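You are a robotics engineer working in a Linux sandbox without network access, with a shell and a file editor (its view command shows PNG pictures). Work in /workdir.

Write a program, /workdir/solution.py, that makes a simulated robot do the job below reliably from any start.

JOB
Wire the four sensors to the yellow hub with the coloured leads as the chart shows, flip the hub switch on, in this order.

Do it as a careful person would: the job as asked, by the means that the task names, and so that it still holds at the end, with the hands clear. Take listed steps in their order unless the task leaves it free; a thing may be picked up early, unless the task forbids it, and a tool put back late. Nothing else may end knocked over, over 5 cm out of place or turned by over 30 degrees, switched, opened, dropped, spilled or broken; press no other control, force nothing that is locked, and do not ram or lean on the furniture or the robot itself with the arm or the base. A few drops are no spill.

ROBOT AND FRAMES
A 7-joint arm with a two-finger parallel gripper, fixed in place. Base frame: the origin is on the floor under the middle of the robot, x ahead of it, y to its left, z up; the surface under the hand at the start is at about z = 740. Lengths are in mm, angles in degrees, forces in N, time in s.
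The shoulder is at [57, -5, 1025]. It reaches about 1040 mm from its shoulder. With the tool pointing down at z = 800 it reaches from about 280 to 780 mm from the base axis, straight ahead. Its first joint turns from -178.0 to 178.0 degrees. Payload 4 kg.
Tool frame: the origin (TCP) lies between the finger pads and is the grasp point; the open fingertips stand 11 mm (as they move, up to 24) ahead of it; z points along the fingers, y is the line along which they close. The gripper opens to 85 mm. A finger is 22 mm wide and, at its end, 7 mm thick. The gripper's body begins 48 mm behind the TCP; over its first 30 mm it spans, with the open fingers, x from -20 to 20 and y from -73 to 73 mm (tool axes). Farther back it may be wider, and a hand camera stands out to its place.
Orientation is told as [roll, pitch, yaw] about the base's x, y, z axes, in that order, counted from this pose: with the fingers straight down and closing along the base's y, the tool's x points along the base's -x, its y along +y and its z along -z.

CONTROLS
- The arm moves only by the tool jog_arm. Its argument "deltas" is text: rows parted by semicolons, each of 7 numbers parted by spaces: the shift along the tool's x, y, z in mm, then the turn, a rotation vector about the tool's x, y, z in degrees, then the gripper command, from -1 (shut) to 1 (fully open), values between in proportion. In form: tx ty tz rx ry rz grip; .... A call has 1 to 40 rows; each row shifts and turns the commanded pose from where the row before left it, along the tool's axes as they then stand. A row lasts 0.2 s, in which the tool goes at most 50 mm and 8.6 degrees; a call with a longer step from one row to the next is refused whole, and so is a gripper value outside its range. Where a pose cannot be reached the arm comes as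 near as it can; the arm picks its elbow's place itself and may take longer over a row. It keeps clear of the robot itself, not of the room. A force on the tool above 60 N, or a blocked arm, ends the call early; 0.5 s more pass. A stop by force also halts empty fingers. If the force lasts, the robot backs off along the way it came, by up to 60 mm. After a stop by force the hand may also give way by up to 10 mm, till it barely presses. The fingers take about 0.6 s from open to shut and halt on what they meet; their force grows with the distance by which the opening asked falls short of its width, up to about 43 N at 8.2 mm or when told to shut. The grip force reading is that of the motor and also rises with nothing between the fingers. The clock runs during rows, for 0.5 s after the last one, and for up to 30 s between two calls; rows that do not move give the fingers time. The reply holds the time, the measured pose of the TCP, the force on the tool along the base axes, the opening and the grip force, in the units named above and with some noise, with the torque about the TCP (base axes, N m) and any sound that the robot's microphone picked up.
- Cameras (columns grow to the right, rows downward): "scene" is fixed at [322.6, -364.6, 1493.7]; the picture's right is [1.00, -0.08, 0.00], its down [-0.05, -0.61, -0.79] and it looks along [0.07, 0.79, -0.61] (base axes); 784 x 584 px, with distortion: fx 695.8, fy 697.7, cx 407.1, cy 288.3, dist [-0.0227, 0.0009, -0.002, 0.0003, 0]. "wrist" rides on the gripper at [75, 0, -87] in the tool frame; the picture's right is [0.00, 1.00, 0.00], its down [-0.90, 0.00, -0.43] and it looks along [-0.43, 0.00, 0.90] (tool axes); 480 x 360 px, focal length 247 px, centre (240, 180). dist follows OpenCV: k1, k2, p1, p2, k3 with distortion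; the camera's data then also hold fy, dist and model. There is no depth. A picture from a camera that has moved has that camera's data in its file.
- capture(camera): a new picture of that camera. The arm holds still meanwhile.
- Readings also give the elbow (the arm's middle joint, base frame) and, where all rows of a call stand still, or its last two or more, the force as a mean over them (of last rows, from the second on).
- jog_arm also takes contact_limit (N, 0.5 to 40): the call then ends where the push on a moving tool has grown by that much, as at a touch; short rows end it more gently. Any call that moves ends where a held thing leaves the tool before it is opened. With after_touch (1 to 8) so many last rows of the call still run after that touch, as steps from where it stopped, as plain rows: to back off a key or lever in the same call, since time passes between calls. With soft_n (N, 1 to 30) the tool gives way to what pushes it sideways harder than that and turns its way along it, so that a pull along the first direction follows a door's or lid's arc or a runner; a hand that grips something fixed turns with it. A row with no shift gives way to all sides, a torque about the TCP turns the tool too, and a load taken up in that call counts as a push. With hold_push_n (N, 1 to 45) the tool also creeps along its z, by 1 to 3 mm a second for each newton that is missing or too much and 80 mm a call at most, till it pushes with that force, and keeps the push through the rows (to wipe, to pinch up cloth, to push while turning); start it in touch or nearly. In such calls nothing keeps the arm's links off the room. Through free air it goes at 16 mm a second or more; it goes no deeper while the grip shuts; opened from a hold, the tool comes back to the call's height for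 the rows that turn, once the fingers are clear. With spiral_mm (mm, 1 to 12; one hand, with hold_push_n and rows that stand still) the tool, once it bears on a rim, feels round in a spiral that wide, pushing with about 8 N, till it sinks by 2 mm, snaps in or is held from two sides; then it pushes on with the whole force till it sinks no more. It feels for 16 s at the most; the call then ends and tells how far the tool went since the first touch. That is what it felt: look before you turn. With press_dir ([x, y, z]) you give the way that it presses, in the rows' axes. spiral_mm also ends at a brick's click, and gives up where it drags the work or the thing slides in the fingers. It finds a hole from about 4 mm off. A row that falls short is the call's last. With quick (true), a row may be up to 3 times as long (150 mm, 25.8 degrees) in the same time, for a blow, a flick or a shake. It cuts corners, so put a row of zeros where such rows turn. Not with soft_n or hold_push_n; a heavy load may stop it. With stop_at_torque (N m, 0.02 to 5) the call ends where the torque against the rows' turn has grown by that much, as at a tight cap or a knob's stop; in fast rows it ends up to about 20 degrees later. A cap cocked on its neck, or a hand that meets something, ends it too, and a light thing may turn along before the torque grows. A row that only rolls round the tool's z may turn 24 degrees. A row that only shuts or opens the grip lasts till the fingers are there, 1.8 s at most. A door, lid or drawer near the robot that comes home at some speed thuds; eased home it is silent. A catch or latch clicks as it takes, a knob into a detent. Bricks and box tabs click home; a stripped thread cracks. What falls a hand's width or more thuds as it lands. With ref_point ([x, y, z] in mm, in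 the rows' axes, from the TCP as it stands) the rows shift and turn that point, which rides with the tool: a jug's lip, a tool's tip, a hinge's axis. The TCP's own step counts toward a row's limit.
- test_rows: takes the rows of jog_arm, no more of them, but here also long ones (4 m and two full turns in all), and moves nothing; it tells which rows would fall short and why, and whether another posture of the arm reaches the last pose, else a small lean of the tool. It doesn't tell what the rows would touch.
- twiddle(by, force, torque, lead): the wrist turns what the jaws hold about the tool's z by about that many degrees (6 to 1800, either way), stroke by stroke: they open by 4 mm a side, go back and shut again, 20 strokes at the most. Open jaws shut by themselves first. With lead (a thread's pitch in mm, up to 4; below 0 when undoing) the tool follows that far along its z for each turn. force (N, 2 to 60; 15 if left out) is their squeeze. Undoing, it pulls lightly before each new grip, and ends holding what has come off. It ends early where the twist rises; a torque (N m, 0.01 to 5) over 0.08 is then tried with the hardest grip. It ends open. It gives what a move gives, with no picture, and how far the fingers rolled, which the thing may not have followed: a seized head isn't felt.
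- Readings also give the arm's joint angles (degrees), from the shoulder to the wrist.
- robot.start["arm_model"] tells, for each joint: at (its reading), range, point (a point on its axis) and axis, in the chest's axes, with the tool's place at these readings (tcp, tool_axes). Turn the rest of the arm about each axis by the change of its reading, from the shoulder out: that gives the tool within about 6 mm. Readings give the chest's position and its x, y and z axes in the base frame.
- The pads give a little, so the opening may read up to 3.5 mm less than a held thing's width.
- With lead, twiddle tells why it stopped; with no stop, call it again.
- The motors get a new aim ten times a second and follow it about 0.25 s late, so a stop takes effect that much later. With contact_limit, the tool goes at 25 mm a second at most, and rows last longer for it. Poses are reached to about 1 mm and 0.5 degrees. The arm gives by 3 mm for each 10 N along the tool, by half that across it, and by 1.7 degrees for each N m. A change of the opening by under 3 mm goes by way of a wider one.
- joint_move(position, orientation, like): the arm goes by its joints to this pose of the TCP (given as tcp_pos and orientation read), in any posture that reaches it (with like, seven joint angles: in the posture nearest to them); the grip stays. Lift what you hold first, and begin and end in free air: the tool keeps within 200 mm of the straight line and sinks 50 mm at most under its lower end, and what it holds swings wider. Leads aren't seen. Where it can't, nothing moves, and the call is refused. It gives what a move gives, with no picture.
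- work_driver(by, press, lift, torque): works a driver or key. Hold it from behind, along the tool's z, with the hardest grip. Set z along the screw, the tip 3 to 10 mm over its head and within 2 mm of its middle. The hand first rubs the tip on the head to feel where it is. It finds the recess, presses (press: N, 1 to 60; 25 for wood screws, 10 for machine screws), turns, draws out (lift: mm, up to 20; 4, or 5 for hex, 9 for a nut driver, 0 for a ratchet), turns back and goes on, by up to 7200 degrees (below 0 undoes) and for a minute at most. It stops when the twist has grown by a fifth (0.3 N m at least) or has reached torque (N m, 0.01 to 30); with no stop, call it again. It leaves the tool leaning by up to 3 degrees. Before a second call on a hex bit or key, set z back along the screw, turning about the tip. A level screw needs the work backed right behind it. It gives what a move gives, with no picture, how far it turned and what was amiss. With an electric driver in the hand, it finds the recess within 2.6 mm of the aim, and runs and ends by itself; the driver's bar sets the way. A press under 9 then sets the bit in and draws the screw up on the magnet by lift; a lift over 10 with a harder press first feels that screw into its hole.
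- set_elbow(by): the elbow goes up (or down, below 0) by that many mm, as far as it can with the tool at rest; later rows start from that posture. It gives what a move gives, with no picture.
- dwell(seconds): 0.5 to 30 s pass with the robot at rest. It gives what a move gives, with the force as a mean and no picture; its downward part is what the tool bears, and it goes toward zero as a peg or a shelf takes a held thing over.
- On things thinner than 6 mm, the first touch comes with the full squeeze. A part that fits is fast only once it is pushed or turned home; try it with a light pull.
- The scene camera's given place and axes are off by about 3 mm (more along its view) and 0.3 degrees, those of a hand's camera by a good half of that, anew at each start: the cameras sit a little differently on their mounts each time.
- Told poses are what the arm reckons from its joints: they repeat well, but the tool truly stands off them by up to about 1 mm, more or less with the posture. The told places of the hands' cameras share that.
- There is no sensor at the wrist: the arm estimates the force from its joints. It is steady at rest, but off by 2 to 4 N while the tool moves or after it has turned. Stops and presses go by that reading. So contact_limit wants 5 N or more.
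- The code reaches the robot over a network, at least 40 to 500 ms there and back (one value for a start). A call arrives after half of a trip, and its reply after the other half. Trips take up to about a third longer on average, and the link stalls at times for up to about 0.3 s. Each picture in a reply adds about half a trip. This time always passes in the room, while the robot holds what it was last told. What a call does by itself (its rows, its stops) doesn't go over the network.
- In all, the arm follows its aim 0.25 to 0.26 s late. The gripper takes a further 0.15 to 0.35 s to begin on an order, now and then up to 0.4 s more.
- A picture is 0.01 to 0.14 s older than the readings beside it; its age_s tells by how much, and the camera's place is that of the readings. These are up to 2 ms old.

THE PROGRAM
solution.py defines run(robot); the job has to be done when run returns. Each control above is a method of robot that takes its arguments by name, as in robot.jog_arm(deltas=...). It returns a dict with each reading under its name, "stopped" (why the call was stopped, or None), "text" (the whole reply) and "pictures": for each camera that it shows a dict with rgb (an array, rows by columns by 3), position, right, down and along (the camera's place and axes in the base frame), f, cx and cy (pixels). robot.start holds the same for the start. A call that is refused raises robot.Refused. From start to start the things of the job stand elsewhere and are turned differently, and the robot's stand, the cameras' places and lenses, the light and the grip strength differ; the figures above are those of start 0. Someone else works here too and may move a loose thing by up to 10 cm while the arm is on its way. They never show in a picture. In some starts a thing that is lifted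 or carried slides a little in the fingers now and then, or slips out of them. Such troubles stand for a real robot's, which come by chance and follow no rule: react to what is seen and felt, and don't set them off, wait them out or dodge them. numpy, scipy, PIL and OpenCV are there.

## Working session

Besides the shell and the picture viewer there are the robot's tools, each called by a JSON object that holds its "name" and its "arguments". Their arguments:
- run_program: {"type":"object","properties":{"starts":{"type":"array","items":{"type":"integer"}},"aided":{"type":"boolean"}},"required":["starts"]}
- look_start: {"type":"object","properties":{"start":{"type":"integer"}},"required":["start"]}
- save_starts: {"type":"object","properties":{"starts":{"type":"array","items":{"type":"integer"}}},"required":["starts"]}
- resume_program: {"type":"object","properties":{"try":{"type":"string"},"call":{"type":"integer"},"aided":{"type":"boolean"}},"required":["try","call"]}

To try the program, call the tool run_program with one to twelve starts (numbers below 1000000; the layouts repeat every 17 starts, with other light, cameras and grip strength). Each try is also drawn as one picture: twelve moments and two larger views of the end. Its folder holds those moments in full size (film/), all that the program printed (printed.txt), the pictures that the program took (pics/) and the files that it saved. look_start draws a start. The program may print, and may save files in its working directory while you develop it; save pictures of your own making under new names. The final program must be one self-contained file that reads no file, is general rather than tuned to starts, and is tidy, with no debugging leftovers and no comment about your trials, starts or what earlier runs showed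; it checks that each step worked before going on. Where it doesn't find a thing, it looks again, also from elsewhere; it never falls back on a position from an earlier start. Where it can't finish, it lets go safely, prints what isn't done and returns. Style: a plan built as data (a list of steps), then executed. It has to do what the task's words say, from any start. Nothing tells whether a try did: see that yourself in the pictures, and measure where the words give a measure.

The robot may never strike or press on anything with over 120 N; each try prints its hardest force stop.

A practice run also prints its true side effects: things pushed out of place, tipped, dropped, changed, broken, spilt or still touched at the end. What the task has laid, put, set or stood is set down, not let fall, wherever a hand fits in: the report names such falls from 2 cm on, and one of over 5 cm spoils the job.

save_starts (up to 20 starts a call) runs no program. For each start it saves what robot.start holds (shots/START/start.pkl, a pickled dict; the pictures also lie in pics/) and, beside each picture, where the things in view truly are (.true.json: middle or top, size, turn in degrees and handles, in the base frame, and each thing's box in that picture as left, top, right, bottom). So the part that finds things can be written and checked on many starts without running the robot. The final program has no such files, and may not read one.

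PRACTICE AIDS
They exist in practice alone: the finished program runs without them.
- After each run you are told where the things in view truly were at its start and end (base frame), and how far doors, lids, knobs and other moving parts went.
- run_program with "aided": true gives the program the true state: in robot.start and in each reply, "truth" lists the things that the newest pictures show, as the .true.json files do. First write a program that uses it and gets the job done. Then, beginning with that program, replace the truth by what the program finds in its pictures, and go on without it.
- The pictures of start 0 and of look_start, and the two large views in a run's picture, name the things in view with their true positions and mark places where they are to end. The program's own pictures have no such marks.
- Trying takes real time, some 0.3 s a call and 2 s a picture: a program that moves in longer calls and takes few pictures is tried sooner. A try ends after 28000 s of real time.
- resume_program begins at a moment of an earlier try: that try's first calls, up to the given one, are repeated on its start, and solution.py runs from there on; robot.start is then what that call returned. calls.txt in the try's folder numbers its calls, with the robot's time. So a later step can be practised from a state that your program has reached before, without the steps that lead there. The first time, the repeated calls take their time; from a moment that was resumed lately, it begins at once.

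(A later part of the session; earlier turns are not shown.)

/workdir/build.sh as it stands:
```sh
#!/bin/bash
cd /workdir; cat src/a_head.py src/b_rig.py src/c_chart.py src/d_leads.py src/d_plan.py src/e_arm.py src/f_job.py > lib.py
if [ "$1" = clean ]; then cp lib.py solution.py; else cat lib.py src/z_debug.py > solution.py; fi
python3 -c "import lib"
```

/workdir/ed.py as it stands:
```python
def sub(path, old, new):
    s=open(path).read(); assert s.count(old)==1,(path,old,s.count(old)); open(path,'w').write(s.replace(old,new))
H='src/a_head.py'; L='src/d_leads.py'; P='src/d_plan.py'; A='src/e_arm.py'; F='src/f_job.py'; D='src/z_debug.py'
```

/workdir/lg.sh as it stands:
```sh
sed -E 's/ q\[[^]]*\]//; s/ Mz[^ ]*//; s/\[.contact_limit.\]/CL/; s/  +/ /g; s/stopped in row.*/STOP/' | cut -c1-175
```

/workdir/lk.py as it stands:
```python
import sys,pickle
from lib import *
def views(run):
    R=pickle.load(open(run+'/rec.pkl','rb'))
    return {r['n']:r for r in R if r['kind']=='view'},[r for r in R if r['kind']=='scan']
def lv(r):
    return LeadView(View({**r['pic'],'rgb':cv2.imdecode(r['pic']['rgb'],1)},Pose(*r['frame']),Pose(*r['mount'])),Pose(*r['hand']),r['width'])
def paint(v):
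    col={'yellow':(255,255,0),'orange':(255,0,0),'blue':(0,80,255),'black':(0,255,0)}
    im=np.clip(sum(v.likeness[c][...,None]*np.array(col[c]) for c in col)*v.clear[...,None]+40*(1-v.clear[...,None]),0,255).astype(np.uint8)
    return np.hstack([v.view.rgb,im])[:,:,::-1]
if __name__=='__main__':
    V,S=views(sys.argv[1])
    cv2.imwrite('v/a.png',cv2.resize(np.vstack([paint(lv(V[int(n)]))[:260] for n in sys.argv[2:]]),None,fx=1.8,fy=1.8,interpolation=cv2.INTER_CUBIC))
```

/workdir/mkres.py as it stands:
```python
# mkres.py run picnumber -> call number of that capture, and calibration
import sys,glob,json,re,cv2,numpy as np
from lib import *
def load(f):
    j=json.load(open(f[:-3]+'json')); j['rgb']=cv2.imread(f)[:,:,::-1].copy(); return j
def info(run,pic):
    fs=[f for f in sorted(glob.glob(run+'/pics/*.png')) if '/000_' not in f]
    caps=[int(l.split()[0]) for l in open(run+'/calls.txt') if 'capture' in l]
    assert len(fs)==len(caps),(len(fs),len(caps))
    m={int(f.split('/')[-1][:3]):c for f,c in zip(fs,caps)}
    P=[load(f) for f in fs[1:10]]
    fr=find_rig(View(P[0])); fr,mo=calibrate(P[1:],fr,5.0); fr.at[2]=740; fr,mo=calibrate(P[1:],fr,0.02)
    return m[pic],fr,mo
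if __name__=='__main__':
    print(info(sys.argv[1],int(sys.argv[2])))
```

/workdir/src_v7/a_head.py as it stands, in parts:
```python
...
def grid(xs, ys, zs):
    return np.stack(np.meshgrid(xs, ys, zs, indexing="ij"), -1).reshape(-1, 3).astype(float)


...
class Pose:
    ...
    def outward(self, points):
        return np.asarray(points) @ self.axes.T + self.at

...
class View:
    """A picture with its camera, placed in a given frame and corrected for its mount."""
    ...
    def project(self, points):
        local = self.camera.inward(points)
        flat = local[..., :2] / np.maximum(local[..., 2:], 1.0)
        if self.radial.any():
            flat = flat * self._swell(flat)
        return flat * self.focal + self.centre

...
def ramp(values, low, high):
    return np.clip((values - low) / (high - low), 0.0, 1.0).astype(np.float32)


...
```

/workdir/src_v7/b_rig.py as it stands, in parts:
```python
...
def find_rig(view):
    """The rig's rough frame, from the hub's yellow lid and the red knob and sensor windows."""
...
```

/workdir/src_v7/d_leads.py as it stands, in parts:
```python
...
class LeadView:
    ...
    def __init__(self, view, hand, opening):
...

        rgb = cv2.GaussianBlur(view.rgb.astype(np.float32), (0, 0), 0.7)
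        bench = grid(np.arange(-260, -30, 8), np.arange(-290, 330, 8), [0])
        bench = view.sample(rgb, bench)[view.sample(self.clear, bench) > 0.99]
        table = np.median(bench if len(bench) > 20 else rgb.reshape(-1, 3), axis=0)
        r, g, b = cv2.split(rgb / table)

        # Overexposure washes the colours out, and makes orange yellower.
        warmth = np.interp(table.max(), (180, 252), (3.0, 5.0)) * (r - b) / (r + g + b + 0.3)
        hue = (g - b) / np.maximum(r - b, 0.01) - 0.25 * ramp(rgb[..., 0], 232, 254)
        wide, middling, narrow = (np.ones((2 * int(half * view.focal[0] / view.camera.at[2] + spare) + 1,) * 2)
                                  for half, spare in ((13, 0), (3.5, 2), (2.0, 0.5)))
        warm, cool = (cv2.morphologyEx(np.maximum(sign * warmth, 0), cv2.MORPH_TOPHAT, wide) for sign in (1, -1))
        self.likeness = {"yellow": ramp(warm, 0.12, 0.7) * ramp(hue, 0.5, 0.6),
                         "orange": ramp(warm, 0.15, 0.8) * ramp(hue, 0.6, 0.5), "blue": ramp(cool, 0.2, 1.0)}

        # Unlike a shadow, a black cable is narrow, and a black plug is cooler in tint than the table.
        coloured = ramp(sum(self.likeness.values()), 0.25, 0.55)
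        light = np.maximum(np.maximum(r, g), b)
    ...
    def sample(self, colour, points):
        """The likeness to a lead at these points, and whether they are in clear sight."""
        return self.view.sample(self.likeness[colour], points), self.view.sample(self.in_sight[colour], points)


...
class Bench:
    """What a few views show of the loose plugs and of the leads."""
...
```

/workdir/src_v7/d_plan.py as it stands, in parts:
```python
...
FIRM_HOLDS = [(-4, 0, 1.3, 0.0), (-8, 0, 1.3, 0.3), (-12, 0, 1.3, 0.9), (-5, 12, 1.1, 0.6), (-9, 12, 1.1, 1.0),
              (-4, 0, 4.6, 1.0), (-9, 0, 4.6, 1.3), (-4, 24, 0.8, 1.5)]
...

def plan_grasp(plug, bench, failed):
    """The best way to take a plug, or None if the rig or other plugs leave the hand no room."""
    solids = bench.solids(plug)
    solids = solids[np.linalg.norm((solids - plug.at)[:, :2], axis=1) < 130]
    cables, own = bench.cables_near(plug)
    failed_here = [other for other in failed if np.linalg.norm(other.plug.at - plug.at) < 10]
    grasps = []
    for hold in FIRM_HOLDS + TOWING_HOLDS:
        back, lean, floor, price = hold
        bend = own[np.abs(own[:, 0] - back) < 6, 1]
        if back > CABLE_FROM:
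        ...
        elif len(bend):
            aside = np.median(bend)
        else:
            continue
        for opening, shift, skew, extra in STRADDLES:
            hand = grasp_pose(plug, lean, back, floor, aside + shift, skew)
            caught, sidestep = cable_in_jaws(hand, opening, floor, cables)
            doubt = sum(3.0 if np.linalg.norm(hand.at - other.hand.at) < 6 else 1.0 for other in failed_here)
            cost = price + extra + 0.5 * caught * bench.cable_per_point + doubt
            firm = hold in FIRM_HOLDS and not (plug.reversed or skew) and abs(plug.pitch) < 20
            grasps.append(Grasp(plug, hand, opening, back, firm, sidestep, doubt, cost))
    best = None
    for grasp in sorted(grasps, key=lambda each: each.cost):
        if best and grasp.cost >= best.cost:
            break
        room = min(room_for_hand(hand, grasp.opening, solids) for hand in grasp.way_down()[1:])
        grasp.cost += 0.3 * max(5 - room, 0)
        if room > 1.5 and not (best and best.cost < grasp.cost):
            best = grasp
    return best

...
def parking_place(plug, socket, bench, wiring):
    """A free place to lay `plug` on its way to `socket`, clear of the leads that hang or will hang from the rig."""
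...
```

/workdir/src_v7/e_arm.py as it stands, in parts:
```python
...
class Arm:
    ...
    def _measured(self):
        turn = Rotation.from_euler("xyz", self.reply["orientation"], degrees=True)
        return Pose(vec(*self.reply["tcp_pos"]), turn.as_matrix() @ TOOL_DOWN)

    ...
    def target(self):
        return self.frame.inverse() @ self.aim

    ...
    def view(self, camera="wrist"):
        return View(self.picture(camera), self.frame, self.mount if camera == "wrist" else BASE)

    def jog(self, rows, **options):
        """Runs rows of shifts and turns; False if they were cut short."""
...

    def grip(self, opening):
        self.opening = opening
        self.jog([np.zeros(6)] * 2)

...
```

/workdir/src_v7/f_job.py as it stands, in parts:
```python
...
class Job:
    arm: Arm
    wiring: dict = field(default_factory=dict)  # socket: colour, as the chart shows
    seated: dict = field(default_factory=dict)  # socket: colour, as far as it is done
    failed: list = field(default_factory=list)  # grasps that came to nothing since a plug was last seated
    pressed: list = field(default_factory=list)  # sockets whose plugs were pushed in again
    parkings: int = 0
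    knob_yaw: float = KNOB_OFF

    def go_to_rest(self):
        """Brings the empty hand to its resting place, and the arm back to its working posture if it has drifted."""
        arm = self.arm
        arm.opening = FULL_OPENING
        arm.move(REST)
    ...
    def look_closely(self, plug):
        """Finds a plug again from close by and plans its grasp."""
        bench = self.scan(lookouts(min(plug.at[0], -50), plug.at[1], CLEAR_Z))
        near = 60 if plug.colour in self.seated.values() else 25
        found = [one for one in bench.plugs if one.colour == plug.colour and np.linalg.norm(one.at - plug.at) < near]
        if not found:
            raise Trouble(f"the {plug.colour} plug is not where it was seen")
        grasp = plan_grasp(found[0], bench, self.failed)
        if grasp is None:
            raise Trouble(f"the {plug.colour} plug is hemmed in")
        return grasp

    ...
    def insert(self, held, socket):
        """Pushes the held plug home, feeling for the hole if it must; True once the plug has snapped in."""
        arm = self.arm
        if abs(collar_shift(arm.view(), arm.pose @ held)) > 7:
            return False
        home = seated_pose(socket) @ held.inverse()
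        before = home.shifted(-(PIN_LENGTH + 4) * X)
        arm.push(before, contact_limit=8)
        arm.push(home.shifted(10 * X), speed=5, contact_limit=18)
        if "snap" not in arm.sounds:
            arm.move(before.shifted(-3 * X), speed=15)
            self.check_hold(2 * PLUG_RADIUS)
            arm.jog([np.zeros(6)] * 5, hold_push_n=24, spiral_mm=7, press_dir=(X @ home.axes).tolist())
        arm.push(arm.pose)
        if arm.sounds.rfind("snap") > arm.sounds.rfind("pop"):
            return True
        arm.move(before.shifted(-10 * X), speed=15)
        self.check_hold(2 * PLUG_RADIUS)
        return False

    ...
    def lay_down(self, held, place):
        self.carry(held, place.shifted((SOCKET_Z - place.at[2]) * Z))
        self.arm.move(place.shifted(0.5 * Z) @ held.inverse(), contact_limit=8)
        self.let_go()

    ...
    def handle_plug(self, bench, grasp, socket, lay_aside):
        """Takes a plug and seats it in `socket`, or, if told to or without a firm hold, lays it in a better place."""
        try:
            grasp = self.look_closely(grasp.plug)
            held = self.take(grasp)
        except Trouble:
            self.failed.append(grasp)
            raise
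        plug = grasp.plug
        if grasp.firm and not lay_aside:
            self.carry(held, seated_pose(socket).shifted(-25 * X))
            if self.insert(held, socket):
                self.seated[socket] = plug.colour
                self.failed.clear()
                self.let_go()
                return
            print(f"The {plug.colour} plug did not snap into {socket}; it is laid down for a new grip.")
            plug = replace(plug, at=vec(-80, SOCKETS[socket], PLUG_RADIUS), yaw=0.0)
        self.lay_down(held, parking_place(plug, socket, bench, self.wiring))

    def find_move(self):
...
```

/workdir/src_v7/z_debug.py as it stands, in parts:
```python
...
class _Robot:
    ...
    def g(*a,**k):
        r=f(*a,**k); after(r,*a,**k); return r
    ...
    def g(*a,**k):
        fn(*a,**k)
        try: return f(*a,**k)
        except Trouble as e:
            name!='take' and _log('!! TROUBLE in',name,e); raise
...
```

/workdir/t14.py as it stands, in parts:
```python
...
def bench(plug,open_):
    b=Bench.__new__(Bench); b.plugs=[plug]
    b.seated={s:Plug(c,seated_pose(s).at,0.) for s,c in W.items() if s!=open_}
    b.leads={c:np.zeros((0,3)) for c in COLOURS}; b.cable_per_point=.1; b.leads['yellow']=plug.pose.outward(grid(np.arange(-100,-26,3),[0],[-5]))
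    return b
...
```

View /workdir/v/a.png

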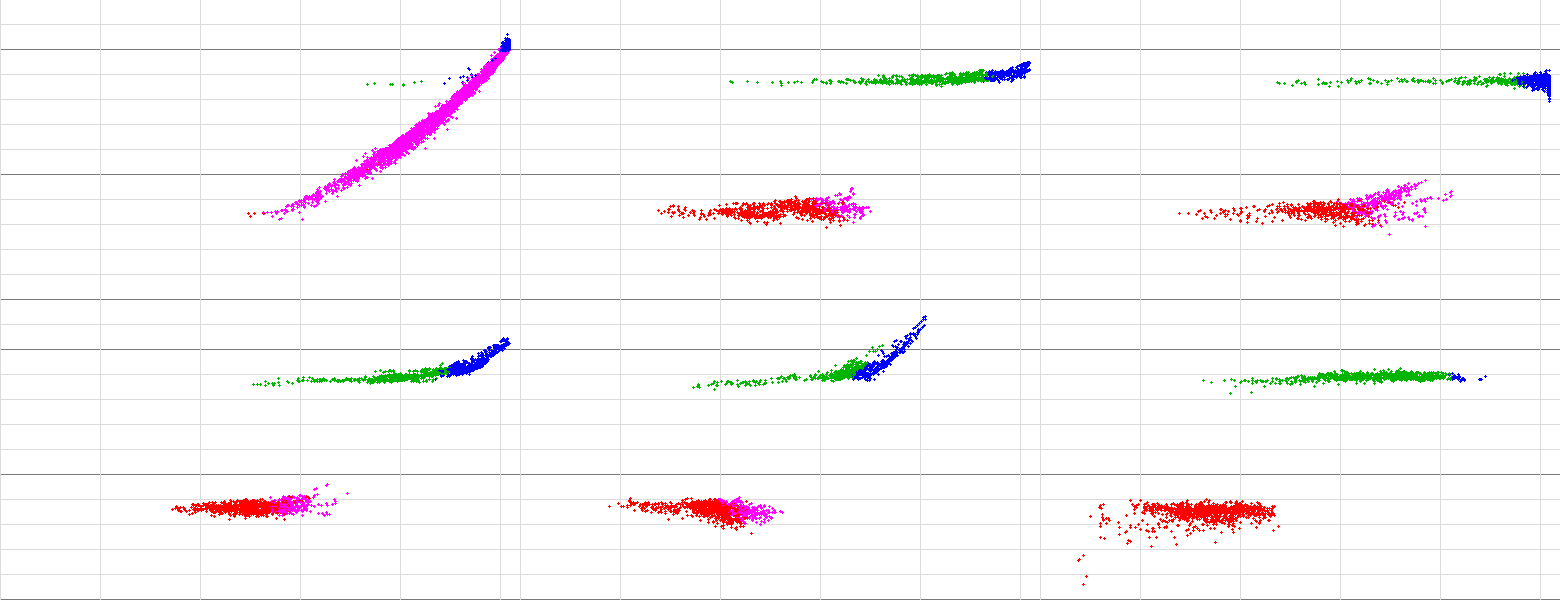

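```bash
cd /workdir && python3 - <<'E'
from lk import *
for st in (680007,2075,2037,2013,2000,2062):
    V,S=views(f'runs/036_start{st}'); T=[]
    for n,r in list(V.items())[::4]:
        if r['width']<50: continue
        v=lv(r); bench=grid(np.arange(-260,-30,8),np.arange(-290,330,8),[0]); T.append(np.median(v.view.sample(v.view.rgb,bench)[v.view.sample(v.clear,bench)>.99],axis=0))
    print(st,np.min(T,0),np.median(T,0),np.max(T,0))
E
awk '/HANDLE/{n++} n>=8' runs/036_start2090/log.txt | grep -v 'fly' | ./lg.sh | head -120
```

```text
680007 [233. 229. 210.] [254. 254. 246.] [255. 255. 255.]
2075 [125. 131. 121.] [150.  156.5 143. ] [175. 181. 167.]
2037 [147. 159. 151.] [167.5  180.   173.75] [183. 197. 188.]
2013 [145. 142. 121.] [164. 160. 136.] [185. 183. 156.]
2000 [145.  109.   76.5] [162. 121.  86.] [179. 134.  97.]
2062 [144. 132. 104.] [167.  154.5 124.5] [182. 169. 138.]
HANDLE#251 blu[-64.3 85.2 7. ] y43 p0 q0.71 -> MID
scan#254 blu[-64.9 85. 7. ] y44 p0 q0.90
 take blu[-64.9 85. 7. ] y44 p0 q0.90 open 41 back -44 side 39 cost 8.8 [-104.2 53.9 27. ] lean 20 T[-66. 84.6 7. ] y43 t90 T[-44.1 -60.4 45. ] y-0 t90
 jog#259 t429.4 [-129.1 89.3 78.5] r[ 0. -19.9 8.8] F[-0.8 0.6 -0.4] w41.6 [] 
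 jog#260 t434.0 [-104.9 53.1 27.2] r[ 0. -19.9 8.7] F[1.9 0.6 0. ] w41.6 CL 
 jog#261 t435.4 [-104.4 53.6 27.3] r[ 0. -19.9 8.7] F[ 2.1 -0.3 0. ] w0.0 [] 
!! TROUBLE in handle_plug the fingers closed to 0.0 mm, not on the blue plug alone
 jog#262 t437.0 [-104.5 53.7 27.3] r[ 0. -19.9 8.7] F[2. 0.1 0. ] w24.8 [] 
scan#266 blu[-62.9 66. 7. ] y45 p0 q0.66
HANDLE#271 blu[-62.9 66. 7. ] y45 p0 q0.66 -> MID
scan#274 blu[-64. 65.6 7. ] y46 p0 q0.80
 take blu[-64. 65.6 7. ] y46 p0 q0.80 open 28 back -60 side -33 cost 7.7 [-113. 19.4 27. ] lean 20 T[-65.3 65.5 7. ] y45 t90 T[-44.1 -60.4 45. ] y-0 t90
 jog#280 t459.0 [-101.8 -17. 78.6] r[ -0.3 -19.7 46.1] F[ 1. -1.3 0.6] w28.4 [] 
 jog#281 t463.4 [-113. 18.8 26.9] r[ -0.2 -19.7 46.1] F[-0.8 0.7 0.4] w28.4 CL 
 jog#282 t465.0 [-113.1 18.8 27. ] r[ -0.2 -19.7 46.1] F[-0.9 1.2 0. ] w3.2 [] 
 park at [-100. 90. 7.] 27
 jog#283 t466.2 [-112.5 18.4 31.3] r[ -0.3 -19.7 46.1] F[-0.8 0.2 -0.5] w3.2 CL 
 jog#284 t476.6 [-160.1 59.4 66.4] r[ -0.3 -20. 27.4] F[ 1.3 -0. 0. ] w3.2 CL 
 jog#285 t479.0 [-159.8 58.8 28.5] r[ -0.3 -20. 27.5] F[ 0.3 -1. 5. ] w3.2 CL 
 jog#286 t480.4 [-160.6 59.2 27.9] r[ -0.5 -19.6 27.6] F[-0.4 0.1 4. ] w25.2 [] 
scan#290 blu[-123.7 116.8 9.8] y62 p-11 q0.79
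HANDLE#295 blu[-123.7 116.8 9.8] y62 p-11 q0.79 -> MID
scan#297 blu[-122.9 116.9 7. ] y65 p0 q0.89
 take blu[-122.9 116.9 7. ] y65 p0 q0.89 open 28 back -4 side -30 cost 0.6 [-124.6 113.3 25.5] lean -0 T[-125.4 115.7 9. ] y60 t82 T[-44.1 -60.4 45. ] y-0 t90
 jog#302 t500.7 [-97.9 99.5 80. ] r[ 0.3 0. 64.7] F[ 1.8 -1.3 0.5] w28.8 [] 
 jog#303 t501.5 [-97.9 99.6 80.4] r[ 0.3 0. 64.7] F[ 1.6 -1.3 0.1] w28.8 [] 
!! TROUBLE in handle_plug the blue plug is no longer seen under the hand
scan#308 blu[-124.5 115.9 9.7] y62 p-10 q0.88
HANDLE#312 blu[-124.5 115.9 9.7] y62 p-10 q0.88 -> MID
scan#314 blu[-122.7 117.1 7. ] y65 p0 q0.89
 take blu[-122.7 117.1 7. ] y65 p0 q0.89 open 28 back -12 side -30 cost 2.8 [-127.8 106.2 25.5] lean -0 T[-125.4 115.7 9. ] y60 t82 T[-44.1 -60.4 45. ] y-0 t90
 jog#319 t520.3 [-101. 94.2 80.8] r[-0.1 0.2 64.8] F[ 2. -0.6 0.1] w28.0 [] 
 jog#320 t524.5 [-127.8 106.3 25.6] r[-0.1 0.2 64.7] F[-2.4 -0.6 -1.1] w28.0 CL 
 jog#321 t526.0 [-127.9 106.2 25.7] r[-0.1 0.2 64.7] F[-2.7 -0.4 -0.7] w14.0 [] 
 view#322 in hand T[-124.7 113.6 8. ] y64 t87 T[-44.1 -60.4 45. ] y-0 t90
 shift -3.0
NOTE shift -3.0
 jog#323 t527.4 [-127.9 106.2 25.7] r[-0.1 0.2 64.7] F[-2.5 -0.6 -1. ] w20.8 [] 
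 jog#324 t528.4 [-128.6 103.4 25.6] r[-0.1 0.2 64.7] F[ 0.5 0.1 -0.1] w20.8 CL 
 jog#325 t529.8 [-128.6 103.5 25.7] r[-0.1 0.2 64.7] F[0.7 0.1 0.1] w14.0 [] 
 view#326 in hand T[-123.2 113.6 9. ] y62 t83 T[-44.1 -60.4 45. ] y-0 t90
 shift 1.5
 jog#327 t531.2 [-129. 103.4 30.1] r[-0.1 0.2 64.7] F[ 1.1 0.2 -0.5] w14.0 CL 
 jog#328 t538.1 [-81.2 180. 64.6] r[-0.2 0.1 0.2] F[-0.9 0.6 1.2] w14.0 CL 
 insert MID held [-13.3 0. 18.7]
 view#329 in hand T[-69.5 180.1 48. ] y-4 t83 T[-44.1 -60.4 45. ] y-0 t90
 shift 1.0
 jog#330 t539.6 [-70.4 180.3 64.4] r[-0.2 0.2 0.2] F[-1.3 0. 0.8] w14.0 CL 
 jog#331 t544.5 [-58.8 179.9 64.6] r[-0.2 0.8 0.2] F[-0.3 -1.3 -0.5] w14.0 CL STOP
 jog#332 t546.4 [-72.9 180.6 64.8] r[-0.1 -0.4 0.1] F[ 1.3 0.2 -0.9] w14.0 [] 
 jog#333 t547.2 [-72.8 180.6 64.7] r[-0.1 -0.4 0.1] F[ 1.1 0.3 -0.9] w14.0 [] 
 jog#334 t565.0 [-57.1 179.4 68.2] r[-1.2 0.6 0.8] F[-1.1 7.7 -7.7] w14.0 ['hold_push_n', 'spiral_mm', 'press_dir'] 
 jog#335 t566.0 [-54.5 179.6 71.2] r[-2.8 3.4 1.5] F[-27.8 2.9 -4. ] w14.0 [] 
 jog#336 t568.4 [-56.2 179.1 69.8] r[-0.5 0. 0.5] F[ 9.9 10.6 -10.2] w14.0 [] 
 jog#337 t569.2 [-56.4 179. 69.9] r[-0.5 0. 0.5] F[ 10.1 10.7 -10.3] w14.0 [] 
 inserted False [-0.1 -1. 5.2]
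 park at [-115. 180. 7.] 0
 jog#338 t571.3 [-81.7 172.7 78.9] r[-1.4 0.2 -0.3] F[ 1.9 0.1 -1.4] w14.0 CL 
 jog#339 t572.1 [-81.5 172.9 79.2] r[-1.4 0.1 -0.3] F[ 2.1 -0.1 -1.3] w14.0 [] 
 jog#340 t575.9 [-127.9 180.2 64.3] r[-0.2 0.3 0.3] F[1.7 0.1 0.7] w14.0 CL 
 jog#341 t578.3 [-128.1 180. 29.3] r[-0.3 0.1 0.3] F[-1.6 -0.5 5.4] w14.0 CL 
 jog#342 t579.1 [-128. 180.1 29.2] r[-0.2 0.1 0.3] F[-1.6 -0.4 5.2] w14.0 [] 
 jog#343 t580.9 [-128.1 180. 29.3] r[-0.3 0.1 0.4] F[-1.1 -0.2 -0.8] w24.8 [] 
scan#349 blu[-114.2 176.2 7. ] y54 p0 q0.88
HANDLE#354 blu[-114.2 176.2 7. ] y54 p0 q0.88 -> MID
scan#356 blu[-114.1 176.4 7. ] y54 p0 q0.91
 take blu[-114.1 176.4 7. ] y54 p0 q0.91 open 28 back -4 side 0 cost 0.2 [-116.5 173.1 25.5] lean -0 T[-116.2 175.8 8. ] y52 t87 T[-44.1 -60.4 45. ] y-0 t91
 jog#361 t601.5 [-116.2 173.7 80.7] r[ 0.3 0.1 54.2] F[-1. 2. -0.2] w28.4 [] 
 jog#363 t605.3 [-116.2 173.6 25.6] r[ 0.3 0.1 54.1] F[ 0.8 -1.1 1.1] w28.4 CL 
 jog#364 t606.8 [-116.1 173.6 25.7] r[ 0.3 0.1 54.1] F[ 0.8 -1.4 1.2] w14.0 [] 
 view#365 in hand T[-114.8 174.4 8. ] y53 t87 T[-44.1 -60.4 45. ] y-0 t91
 shift -0.5
 jog#366 t608.2 [-115.7 174.4 29.9] r[ 0.3 0.1 54.2] F[-0.3 -0.4 -1.5] w14.0 CL 
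 jog#367 t613.3 [-70.9 180.6 64. ] r[-0. 0.2 -0. ] F[-0.3 0.1 0.4] w14.0 CL 
 insert MID held [-2.9 0. 18.7]
 view#368 in hand T[-68.8 180.8 46. ] y-1 t87 T[-44.1 -60.4 45. ] y-0 t91
 shift 0.5
 jog#369 t614.8 [-60.2 180.4 64.6] r[-0. 0.2 -0. ] F[ 0.5 0.1 -0.6] w14.0 CL 
 jog#370 t620.0 [-45.8 180. 64.1] r[-0.4 0.5 -0. ] F[-3.5 -0.6 0.8] w14.0 CL snap STOP
 jog#371 t621.0 [-45.9 179.9 64. ] r[-0.2 0.3 -0.1] F[-2.4 -1. 0.1] w14.0 [] 
 inserted True [-0.1 -0.2 -0.7]
 jog#372 t622.4 [-45.4 180.4 64.8] r[-0.2 0.3 -0.1] F[-0.4 0. 0.2] w24.8 [] 
LOOK
 shift -0.5
 shift -1.5
 shift -1.5
 shift -1.5
 shift -1.5
 shift -2.0
 shift -2.0
 shift -1.0
 jog#387 t642.0 [ -0.1 -1.2 112.4] r[ 0. -0.1 44.8] F[ 0.1 -1.6 1.5] w44.4 CL 
 jog#388 t642.8 [ -0. -1.2 112.7] r[ 0. -0.1 44.8] F[ 0.1 -1.7 1.4] w44.4 [] 
 jog#389 t644.4 [ -0.9 -0.5 112.7] r[ 0. -0.1 44.8] F[-1.8 -0.6 1.4] w12.0 [] 
 jog#390 t647.7 [ -0.7 0. 112.7] r[ -0.4 0.2 -44.9] F[-4.9 -1.6 1.6] w12.0 [] click 
 jog#391 t649.1 [ 0.1 0.3 113. ] r[ -0.4 0.2 -44.9] F[-1.2 -0.8 0.6] w44.0 [] 
```

```bash
cd /workdir && grep -l spiral_mm runs/0[23]*/log.txt | wc -l; for f in $(grep -l spiral_mm runs/0[23]*/log.txt | tail -12); do echo $f; grep -A2 -B3 spiral_mm $f | grep -v '^--' | sed -E 's/ q\[[^]]*\]//; s/ Mz[^ ]*//; s/\[.hold_push_n.*press_dir.\]/SP/; s/\[.contact_limit.\]/CL/; s/  +/ /g' | cut -c1-130 | sed -n '1p;4,6p'; done; grep -n "^334 " runs/036_start2090/calls.txt | cut -c1-400
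```

```text
6
runs/029_start101/log.txt
 jog#73 t105.3 [-60.5 60.4 68.9] r[-0.3 -1.2 0.2] F[-0.9 1.3 -0.6] w13.7 CL 
 jog#76 t118.6 [-45.7 60.3 64.3] r[-0.6 2.6 -0.1] F[-1.1 -2.9 -0.6] w13.7 SP snap stopped in row 5: it sank and bears again, or is
 jog#77 t119.6 [-45.7 60.3 64.3] r[-0.5 2.6 -0.1] F[-0.5 -2.8 -0.4] w13.7 [] 
 inserted True [-0.2 0.1 -4.9]
runs/029_start91/log.txt
 jog#93 t166.8 [ -58.8 -179.4 69.3] r[-0. -0.8 -0.1] F[ 1. -2.7 -1.3] w14.0 CL 
 jog#96 t182.0 [ -40.7 -179.6 63.4] r[-0.4 8.4 0.1] F[-2.4 -0.1 -0.6] w14.0 SP snap stopped in row 5: it sank and bears again, or 
 jog#97 t183.4 [ -40.7 -179.6 63.4] r[-0.4 8.4 0.1] F[-1.9 -0.5 -0.8] w14.0 [] 
 inserted True [ 0.4 0.2 -5.7]
runs/029_start92/log.txt
 jog#279 t504.2 [-54.4 235. 62.3] r[-0.1 -0.3 0.2] F[-3.1 -1.4 3.9] w13.6 CL stopped in row 11: the force on the tool changed by a
 jog#282 t511.6 [-45.6 235.4 63. ] r[-1. 3. 0.] F[ 0. -0.3 0.2] w13.9 SP snap stopped in row 5: it sank and bears again, or is hel
 jog#283 t512.9 [-45.6 235.4 63. ] r[-1. 3. 0.] F[ 0.3 -0.4 0.3] w13.6 [] 
 inserted True [-3.2 0.1 2. ]
runs/029_start93/log.txt
 jog#93 t127.7 [ -65.5 -100.1 68.1] r[ 0.1 -6.7 0.2] F[ 1.1 -0.8 -1. ] w14.0 CL 
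 jog#96 t142.0 [ -47.7 -100.3 63.5] r[-0.3 -1.5 -0.1] F[-2.8 1.2 2.8] w13.6 SP snap stopped in row 5: it sank and bears again, or 
 jog#97 t143.0 [ -47.7 -100.3 63.5] r[-0.3 -1.5 -0.1] F[-2.3 1.5 2.6] w13.6 [] 
 inserted True [ 1.6 -0.4 -4.7]
runs/029_start99/log.txt
 jog#95 t142.4 [ -67.7 -179.1 68.8] r[-0.2 -2.4 0.1] F[1.5 1.9 0.8] w14.1 CL 
 jog#98 t158.1 [ -45.3 -179.8 62.9] r[-0.4 6.7 0. ] F[-0.8 -0.1 0.6] w14.1 SP snap stopped in row 5: it sank and bears again, or i
 jog#99 t159.2 [ -45.3 -179.8 62.9] r[-0.4 6.7 -0.1] F[-1. -0. 0.6] w14.1 [] 
 inserted True [ 4.8 0.1 -6.4]
runs/036_start2090/log.txt
 jog#331 t544.5 [-58.8 179.9 64.6] r[-0.2 0.8 0.2] F[-0.3 -1.3 -0.5] w14.0 CL stopped in row 22: the force on the tool changed by 
 jog#334 t565.0 [-57.1 179.4 68.2] r[-1.2 0.6 0.8] F[-1.1 7.7 -7.7] w14.0 SP 
 jog#335 t566.0 [-54.5 179.6 71.2] r[-2.8 3.4 1.5] F[-27.8 2.9 -4. ] w14.0 [] 
 jog#336 t568.4 [-56.2 179.1 69.8] r[-0.5 0. 0.5] F[ 9.9 10.6 -10.2] w14.0 [] 
334:334 565.0 s jog_arm
```

```bash
cd /workdir && python3 - <<'E'
from ed import *
sub(L,'''        warmth = np.interp(table.max(), (180, 252), (3.0, 5.0)) * (r - b) / (r + g + b + 0.3)
        hue = (g - b) / np.maximum(r - b, 0.01) - 0.25 * ramp(rgb[..., 0], 232, 254)
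''','''        glare = ramp(table.max(), 180, 252)
        warmth = (3.0 + 2.0 * glare) * (r - b) / (r + g + b + 0.3)
        hue = (g - b) / np.maximum(r - b, 0.01) - (0.15 + 0.22 * glare) * ramp(rgb[..., 0], 232, 254)
''')
sub(A,'''    def grip(self, opening):''','''    def feel_for_hole(self, direction):
        """Presses along `direction` and feels round in a spiral for a place where the held thing sinks in."""
        self.jog([np.zeros(6)] * 5, hold_push_n=24, spiral_mm=7, press_dir=(direction @ self.target.axes).tolist())
        self.aim = self._measured()

    def grip(self, opening):''')
sub(F,'''            arm.jog([np.zeros(6)] * 5, hold_push_n=24, spiral_mm=7, press_dir=(X @ home.axes).tolist())
''','''            arm.feel_for_hole(X)
''')
sub(P,'''def plan_grasp(plug, bench, failed):
    """The best way to take a plug, or None if the rig or other plugs leave the hand no room."""
''','''def plan_grasp(plug, bench, failed, times_moved=0):
    """The best way to take a plug, or None if the rig or other plugs leave the hand no room.

    The more often the plug has been moved in vain, the more a firm hold is preferred.
    """
''')
sub(P,'''            cost = price + extra + 0.5 * caught * bench.cable_per_point + doubt
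            firm = hold in FIRM_HOLDS and not (plug.reversed or skew) and abs(plug.pitch) < 20
''','''            firm = hold in FIRM_HOLDS and not (plug.reversed or skew) and abs(plug.pitch) < 20
            delay = 0.0 if firm else 2.0 * max(times_moved - 1, 0)
            cost = price + extra + 0.5 * caught * bench.cable_per_point + doubt + delay
''')
sub(F,'''    pressed: list''','''    moved: list = field(default_factory=list)  # colours of the plugs laid elsewhere since then
    pressed: list''')
sub(F,'plan_grasp(found[0], bench, self.failed)','plan_grasp(found[0], bench, self.failed, self.moved.count(plug.colour))')
sub(F,'''                self.failed.clear()
''','''                self.failed, self.moved = [], []
''')
sub(F,'''        self.lay_down(held, parking_place(plug, socket, bench, self.wiring))
''','''        self.moved.append(plug.colour)
        self.lay_down(held, parking_place(plug, socket, bench, self.wiring))
''')
E
./build.sh; python3 lk.py runs/036_start680007 367 161; python3 - <<'E'
from lk import *
V,S=views('runs/036_start680007')
for s in S:
    if V[s['ns'][0]]['hand'][0][2]<200:
        b=Bench([lv(V[n]) for n in s['ns']],s['seated']); h=V[s['ns'][1]]['hand'][0]
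        p=min(b.plugs,key=lambda p:abs(p.at[1]-h[1])); g=plan_grasp(p,b,[])
        print(s['ns'][0],p.colour,p.at.round(1),round(p.yaw),round(p.quality,2),g.back,round(g.cost,1),g.firm)
E
```

```text
50 blue [-165.4   78.2    7. ] 14 0.92 -4 0.0 True
75 black [-67.7 -48.8   7. ] -6 0.89 -4 0.0 True
104 blue [-152.4   25.8    7. ] 13 0.94 -4 0.2 True
132 yellow [-51.5 227.4   7. ] 6 0.93 -4 0.2 True
161 yellow [-45.5 173.6   7. ] 6 0.92 -5 1.5 True
190 blue [-146.7  111.3    7. ] 29 0.94 -4 0.1 True
218 orange [-178.7 -156.5    7. ] -15 0.9 19 3.2 False
243 black [ -66.5 -100.3    7. ] -28 0.84 -44 4.6 False
266 black [ -99.5 -151.8    7. ] -34 0.85 -4 0.4 True
294 orange [-192.2 -205.3    7. ] -22 0.89 -4 1.2 True
318 orange [-147.2  -99.1    7. ] -4 0.88 -9 2.7 True
341 orange [-130.5 -210.2    7. ] -18 0.9 19 3.4 False
365 orange [-150.1 -240.1    7. ] -18 0.89 19 3.2 False
392 orange [-129.3 -210.4    7. ] -16 0.85 11 3.2 False
417 orange [-149.6 -240.6    7. ] -19 0.87 19 3.2 False
441 orange [-130.1 -209.8    7. ] -18 0.88 -4 2.8 True
464 orange [-130.2 -240.5    7. ] -21 0.9 19 3.2 False
488 orange [-115.  -210.3    7. ] -20 0.88 -4 1.5 True
516 orange [ -98.4 -139.7    7. ] 6 0.9 -9 1.4 True
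539 orange [-98.2 -98.7   7. ] 10 0.91 -4 1.4 True
```

View /workdir/v/a.png

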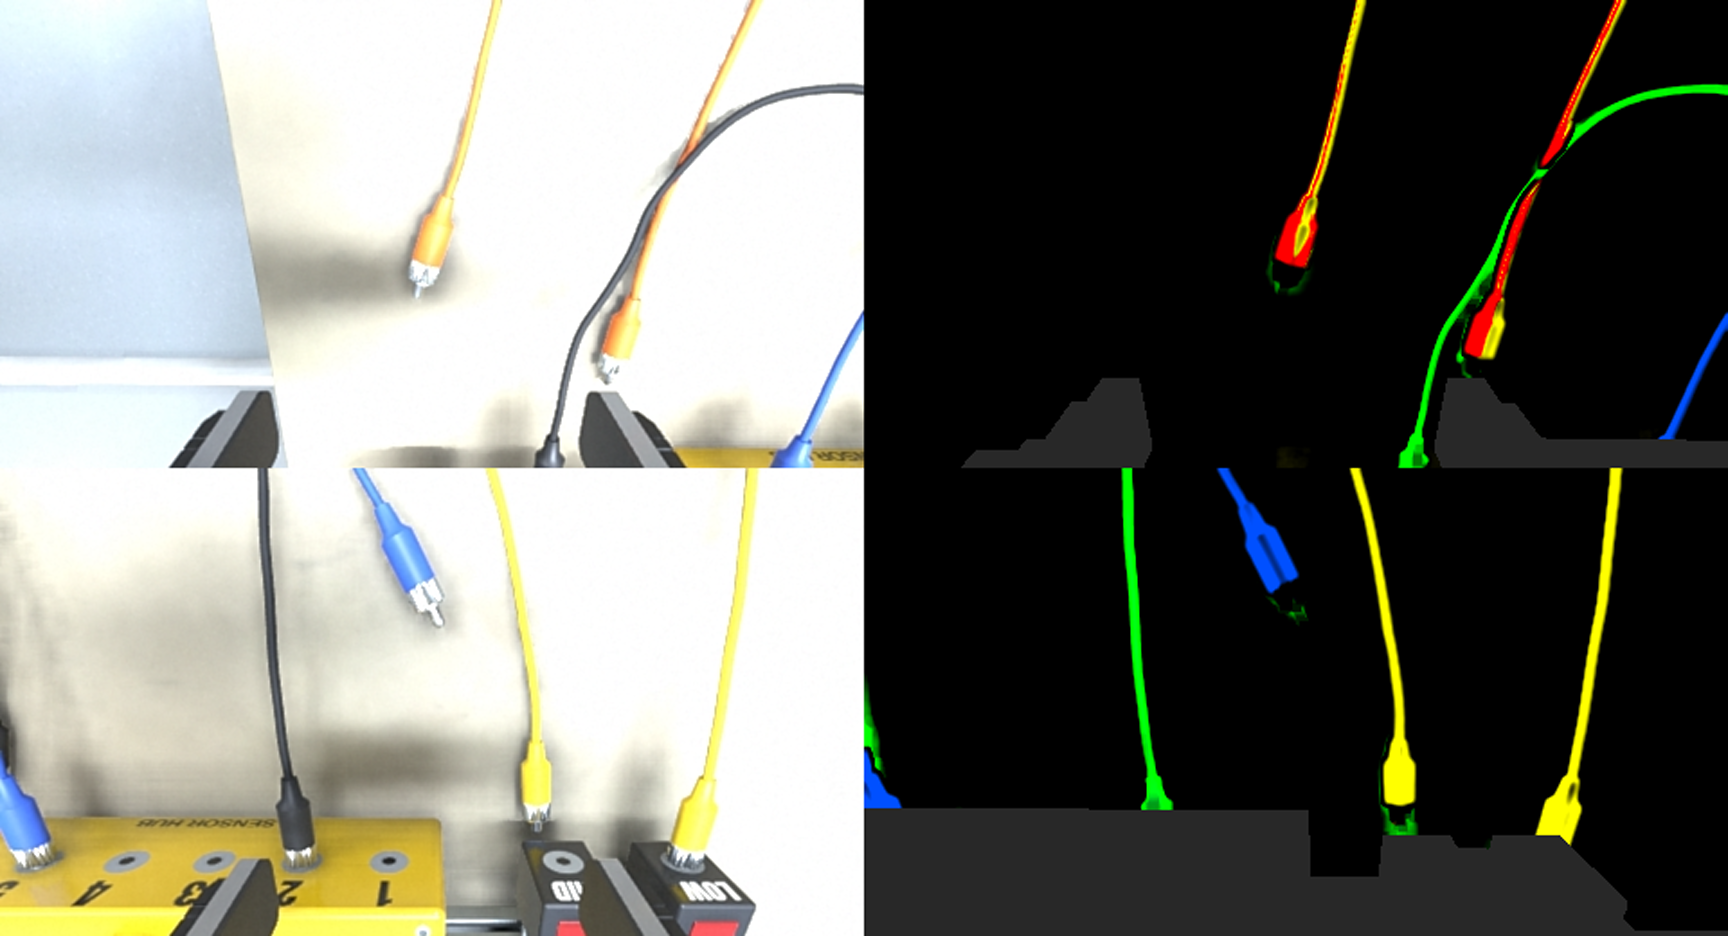

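{"name": "save_starts", "arguments": {"starts": [700001,700002,700003,700004,700005,700006,700007,700008,700009,700010,700011,700012,700013,700014,700015,700016,700017,700018,700019,700020]}}

```text
shots/700001: start.pkl, pics/000_scene.true.json, pics/000_wrist.true.json
shots/700002: start.pkl, pics/000_scene.true.json, pics/000_wrist.true.json
shots/700003: start.pkl, pics/000_scene.true.json, pics/000_wrist.true.json
shots/700004: start.pkl, pics/000_scene.true.json, pics/000_wrist.true.json
shots/700005: start.pkl, pics/000_scene.true.json, pics/000_wrist.true.json
shots/700006: start.pkl, pics/000_scene.true.json, pics/000_wrist.true.json
shots/700007: start.pkl, pics/000_scene.true.json, pics/000_wrist.true.json
shots/700008: start.pkl, pics/000_scene.true.json, pics/000_wrist.true.json
shots/700009: start.pkl, pics/000_scene.true.json, pics/000_wrist.true.json
shots/700010: start.pkl, pics/000_scene.true.json, pics/000_wrist.true.json
shots/700011: start.pkl, pics/000_scene.true.json, pics/000_wrist.true.json
shots/700012: start.pkl, pics/000_scene.true.json, pics/000_wrist.true.json
shots/700013: start.pkl, pics/000_scene.true.json, pics/000_wrist.true.json
shots/700014: start.pkl, pics/000_scene.true.json, pics/000_wrist.true.json
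shots/700015: start.pkl, pics/000_scene.true.json, pics/000_wrist.true.json
shots/700016: start.pkl, pics/000_scene.true.json, pics/000_wrist.true.json
shots/700017: start.pkl, pics/000_scene.true.json, pics/000_wrist.true.json
shots/700018: start.pkl, pics/000_scene.true.json, pics/000_wrist.true.json
shots/700019: start.pkl, pics/000_scene.true.json, pics/000_wrist.true.json
shots/700020: start.pkl, pics/000_scene.true.json, pics/000_wrist.true.json
```

{"name": "save_starts", "arguments": {"starts": [700021,700022,700023,700024,700025,700026,700027,700028,700029,700030,700031,700032,700033,700034,700035,700036,700037,700038,700039,700040]}}

```text
shots/700021: start.pkl, pics/000_scene.true.json, pics/000_wrist.true.json
shots/700022: start.pkl, pics/000_scene.true.json, pics/000_wrist.true.json
shots/700023: start.pkl, pics/000_scene.true.json, pics/000_wrist.true.json
shots/700024: start.pkl, pics/000_scene.true.json, pics/000_wrist.true.json
shots/700025: start.pkl, pics/000_scene.true.json, pics/000_wrist.true.json
shots/700026: start.pkl, pics/000_scene.true.json, pics/000_wrist.true.json
shots/700027: start.pkl, pics/000_scene.true.json, pics/000_wrist.true.json
shots/700028: start.pkl, pics/000_scene.true.json, pics/000_wrist.true.json
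shots/700029: start.pkl, pics/000_scene.true.json, pics/000_wrist.true.json
shots/700030: start.pkl, pics/000_scene.true.json, pics/000_wrist.true.json
shots/700031: start.pkl, pics/000_scene.true.json, pics/000_wrist.true.json
shots/700032: start.pkl, pics/000_scene.true.json, pics/000_wrist.true.json
shots/700033: start.pkl, pics/000_scene.true.json, pics/000_wrist.true.json
shots/700034: start.pkl, pics/000_scene.true.json, pics/000_wrist.true.json
shots/700035: start.pkl, pics/000_scene.true.json, pics/000_wrist.true.json
shots/700036: start.pkl, pics/000_scene.true.json, pics/000_wrist.true.json
shots/700037: start.pkl, pics/000_scene.true.json, pics/000_wrist.true.json
shots/700038: start.pkl, pics/000_scene.true.json, pics/000_wrist.true.json
shots/700039: start.pkl, pics/000_scene.true.json, pics/000_wrist.true.json
shots/700040: start.pkl, pics/000_scene.true.json, pics/000_wrist.true.json
```

```bash
cd /workdir && cat > t23.py <<'E'
from mkres import *
import pickle,multiprocessing as mp
def one(f):
    s=pickle.load(open(f,'rb')); p=s['pictures']['scene']; w=s['pictures']['wrist']
    fr=find_rig(View(p))
    ok=fr is not None
    fr=fr or find_rig(View(w))
    if fr is None: return (int(f.split('/')[-2]),False,np.zeros(3),0,0)
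    pts=fr.outward(grid(np.arange(-260,-30,8),np.arange(-290,330,8),[0])); px=View(w).project(pts)
    m=(px[:,0]>2)&(px[:,0]<478)&(px[:,1]>2)&(px[:,1]<200)
    c=View(w).sample(w['rgb'],pts[m]).astype(float)
    return int(f.split('/')[-2]),ok,np.median(c,0),np.percentile(c[:,1],12)/np.percentile(c[:,1],88),m.sum()
with mp.Pool() as p: R=p.map(one,sorted(glob.glob('shots/*/start.pkl')))
print(len(R),'no rig from scene',[r[0] for r in R if not r[1]])
for name,key in (('bright',lambda r:-r[2].max()),('dark',lambda r:r[2].max()),('warm',lambda r:r[2][2]/r[2][0]),('cool',lambda r:-r[2][2]/r[2][0]),('green',lambda r:-r[2][1]**2/r[2][0]/r[2][2]),('pink',lambda r:r[2][1]**2/r[2][0]/r[2][2]),('shadow',lambda r:r[3])):
    print(name,[(r[0],round(float(abs(key(r))),2)) for r in sorted(R,key=key)[:6]])
E
python3 t23.py
```

```text
177 no rig from scene []
bright [(2037, 219.0), (2075, 212.0), (700012, 208.0), (2081, 191.0), (2047, 190.0), (700004, 190.0)]
dark [(2012, 110.0), (2098, 111.0), (700002, 112.0), (2049, 117.0), (2023, 118.0), (2031, 118.0)]
warm [(2000, 0.55), (2033, 0.71), (700025, 0.74), (700030, 0.74), (20, 0.75), (700039, 0.76)]
cool [(2037, 1.04), (700038, 1.04), (700018, 1.03), (2034, 1.0), (2052, 1.0), (2084, 0.99)]
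green [(700037, 1.24), (31, 1.22), (24, 1.21), (1, 1.2), (5, 1.2), (2033, 1.2)]
pink [(2000, 1.03), (4, 1.06), (0, 1.07), (700016, 1.07), (16, 1.07), (2087, 1.08)]
shadow [(700011, 0.66), (2098, 0.69), (9, 0.7), (2064, 0.7), (2053, 0.71), (2023, 0.71)]
```

```bash
cd /workdir && ./build.sh clean && awk 'length>120' solution.py; python3 - <<'E'
import ast,re,collections
src=open('/workdir/solution.py').read(); t=ast.parse(src)
names=set()
for n in ast.walk(t):
    if isinstance(n,(ast.FunctionDef,ast.ClassDef)): names.add(n.name)
    elif isinstance(n,ast.Name) and isinstance(n.ctx,ast.Store): names.add(n.id)
    elif isinstance(n,ast.alias): names.add(n.asname or n.name)
    elif isinstance(n,ast.arg): names.add(n.arg)
print([n for n in names if len(re.findall(r'\b'+re.escape(n)+r'\b',src))<2])
print(len(src.splitlines()),'lines'); print([l for l in src.splitlines() if '#' in l and '----' not in l])
E
md5sum solution.py; rm -rf src_v7; cp -r src src_v7
```

```text
['run', '__matmul__']
1291 lines
['# The rig. Boxes are given by two opposite corners.', '# The leads. Places along a plug count from its middle toward its pin.', '# The hand.', "# The share of the paper's red, green and blue that each ink takes away.", "# Where the diagram draws each socket, in widths of its yellow hub, to the left of that hub's middle.", '        # Overexposure washes the colours out, and makes orange yellower.', '        # Unlike a shadow, a black cable is narrow, and a black plug is cooler in tint than the table.', '# Ways to hold a plug: place along it, lean of the hand, height of the fingertips, price.', '# These only serve to bring a plug to a better place.', '# Ways to straddle it: opening, sideways shift, turn of the hand against the plug, price.', 'CABLE_FROM = -35  # holds behind this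 place are on the bare cable', 'FLIGHTS = [(120, 30), (150, -15), (170, 35)]  # heights and leans with which to cross the hanging leads', '    wiring: dict = field(default_factory=dict)  # socket: colour, as the chart shows', '    seated: dict = field(default_factory=dict)  # socket: colour, as far as it is done', '    failed: list = field(default_factory=list)  # grasps that came to nothing since a plug was last seated', '    moved: list = field(default_factory=list)  # colours of the plugs laid elsewhere since then', '    pressed: list = field(default_factory=list)  # sockets whose plugs were pushed in again', '    # -- looking', '    # -- handling a plug', '    # -- the switch']
3f336a2e3243d4da23faecc5661f9fc2  solution.py
```

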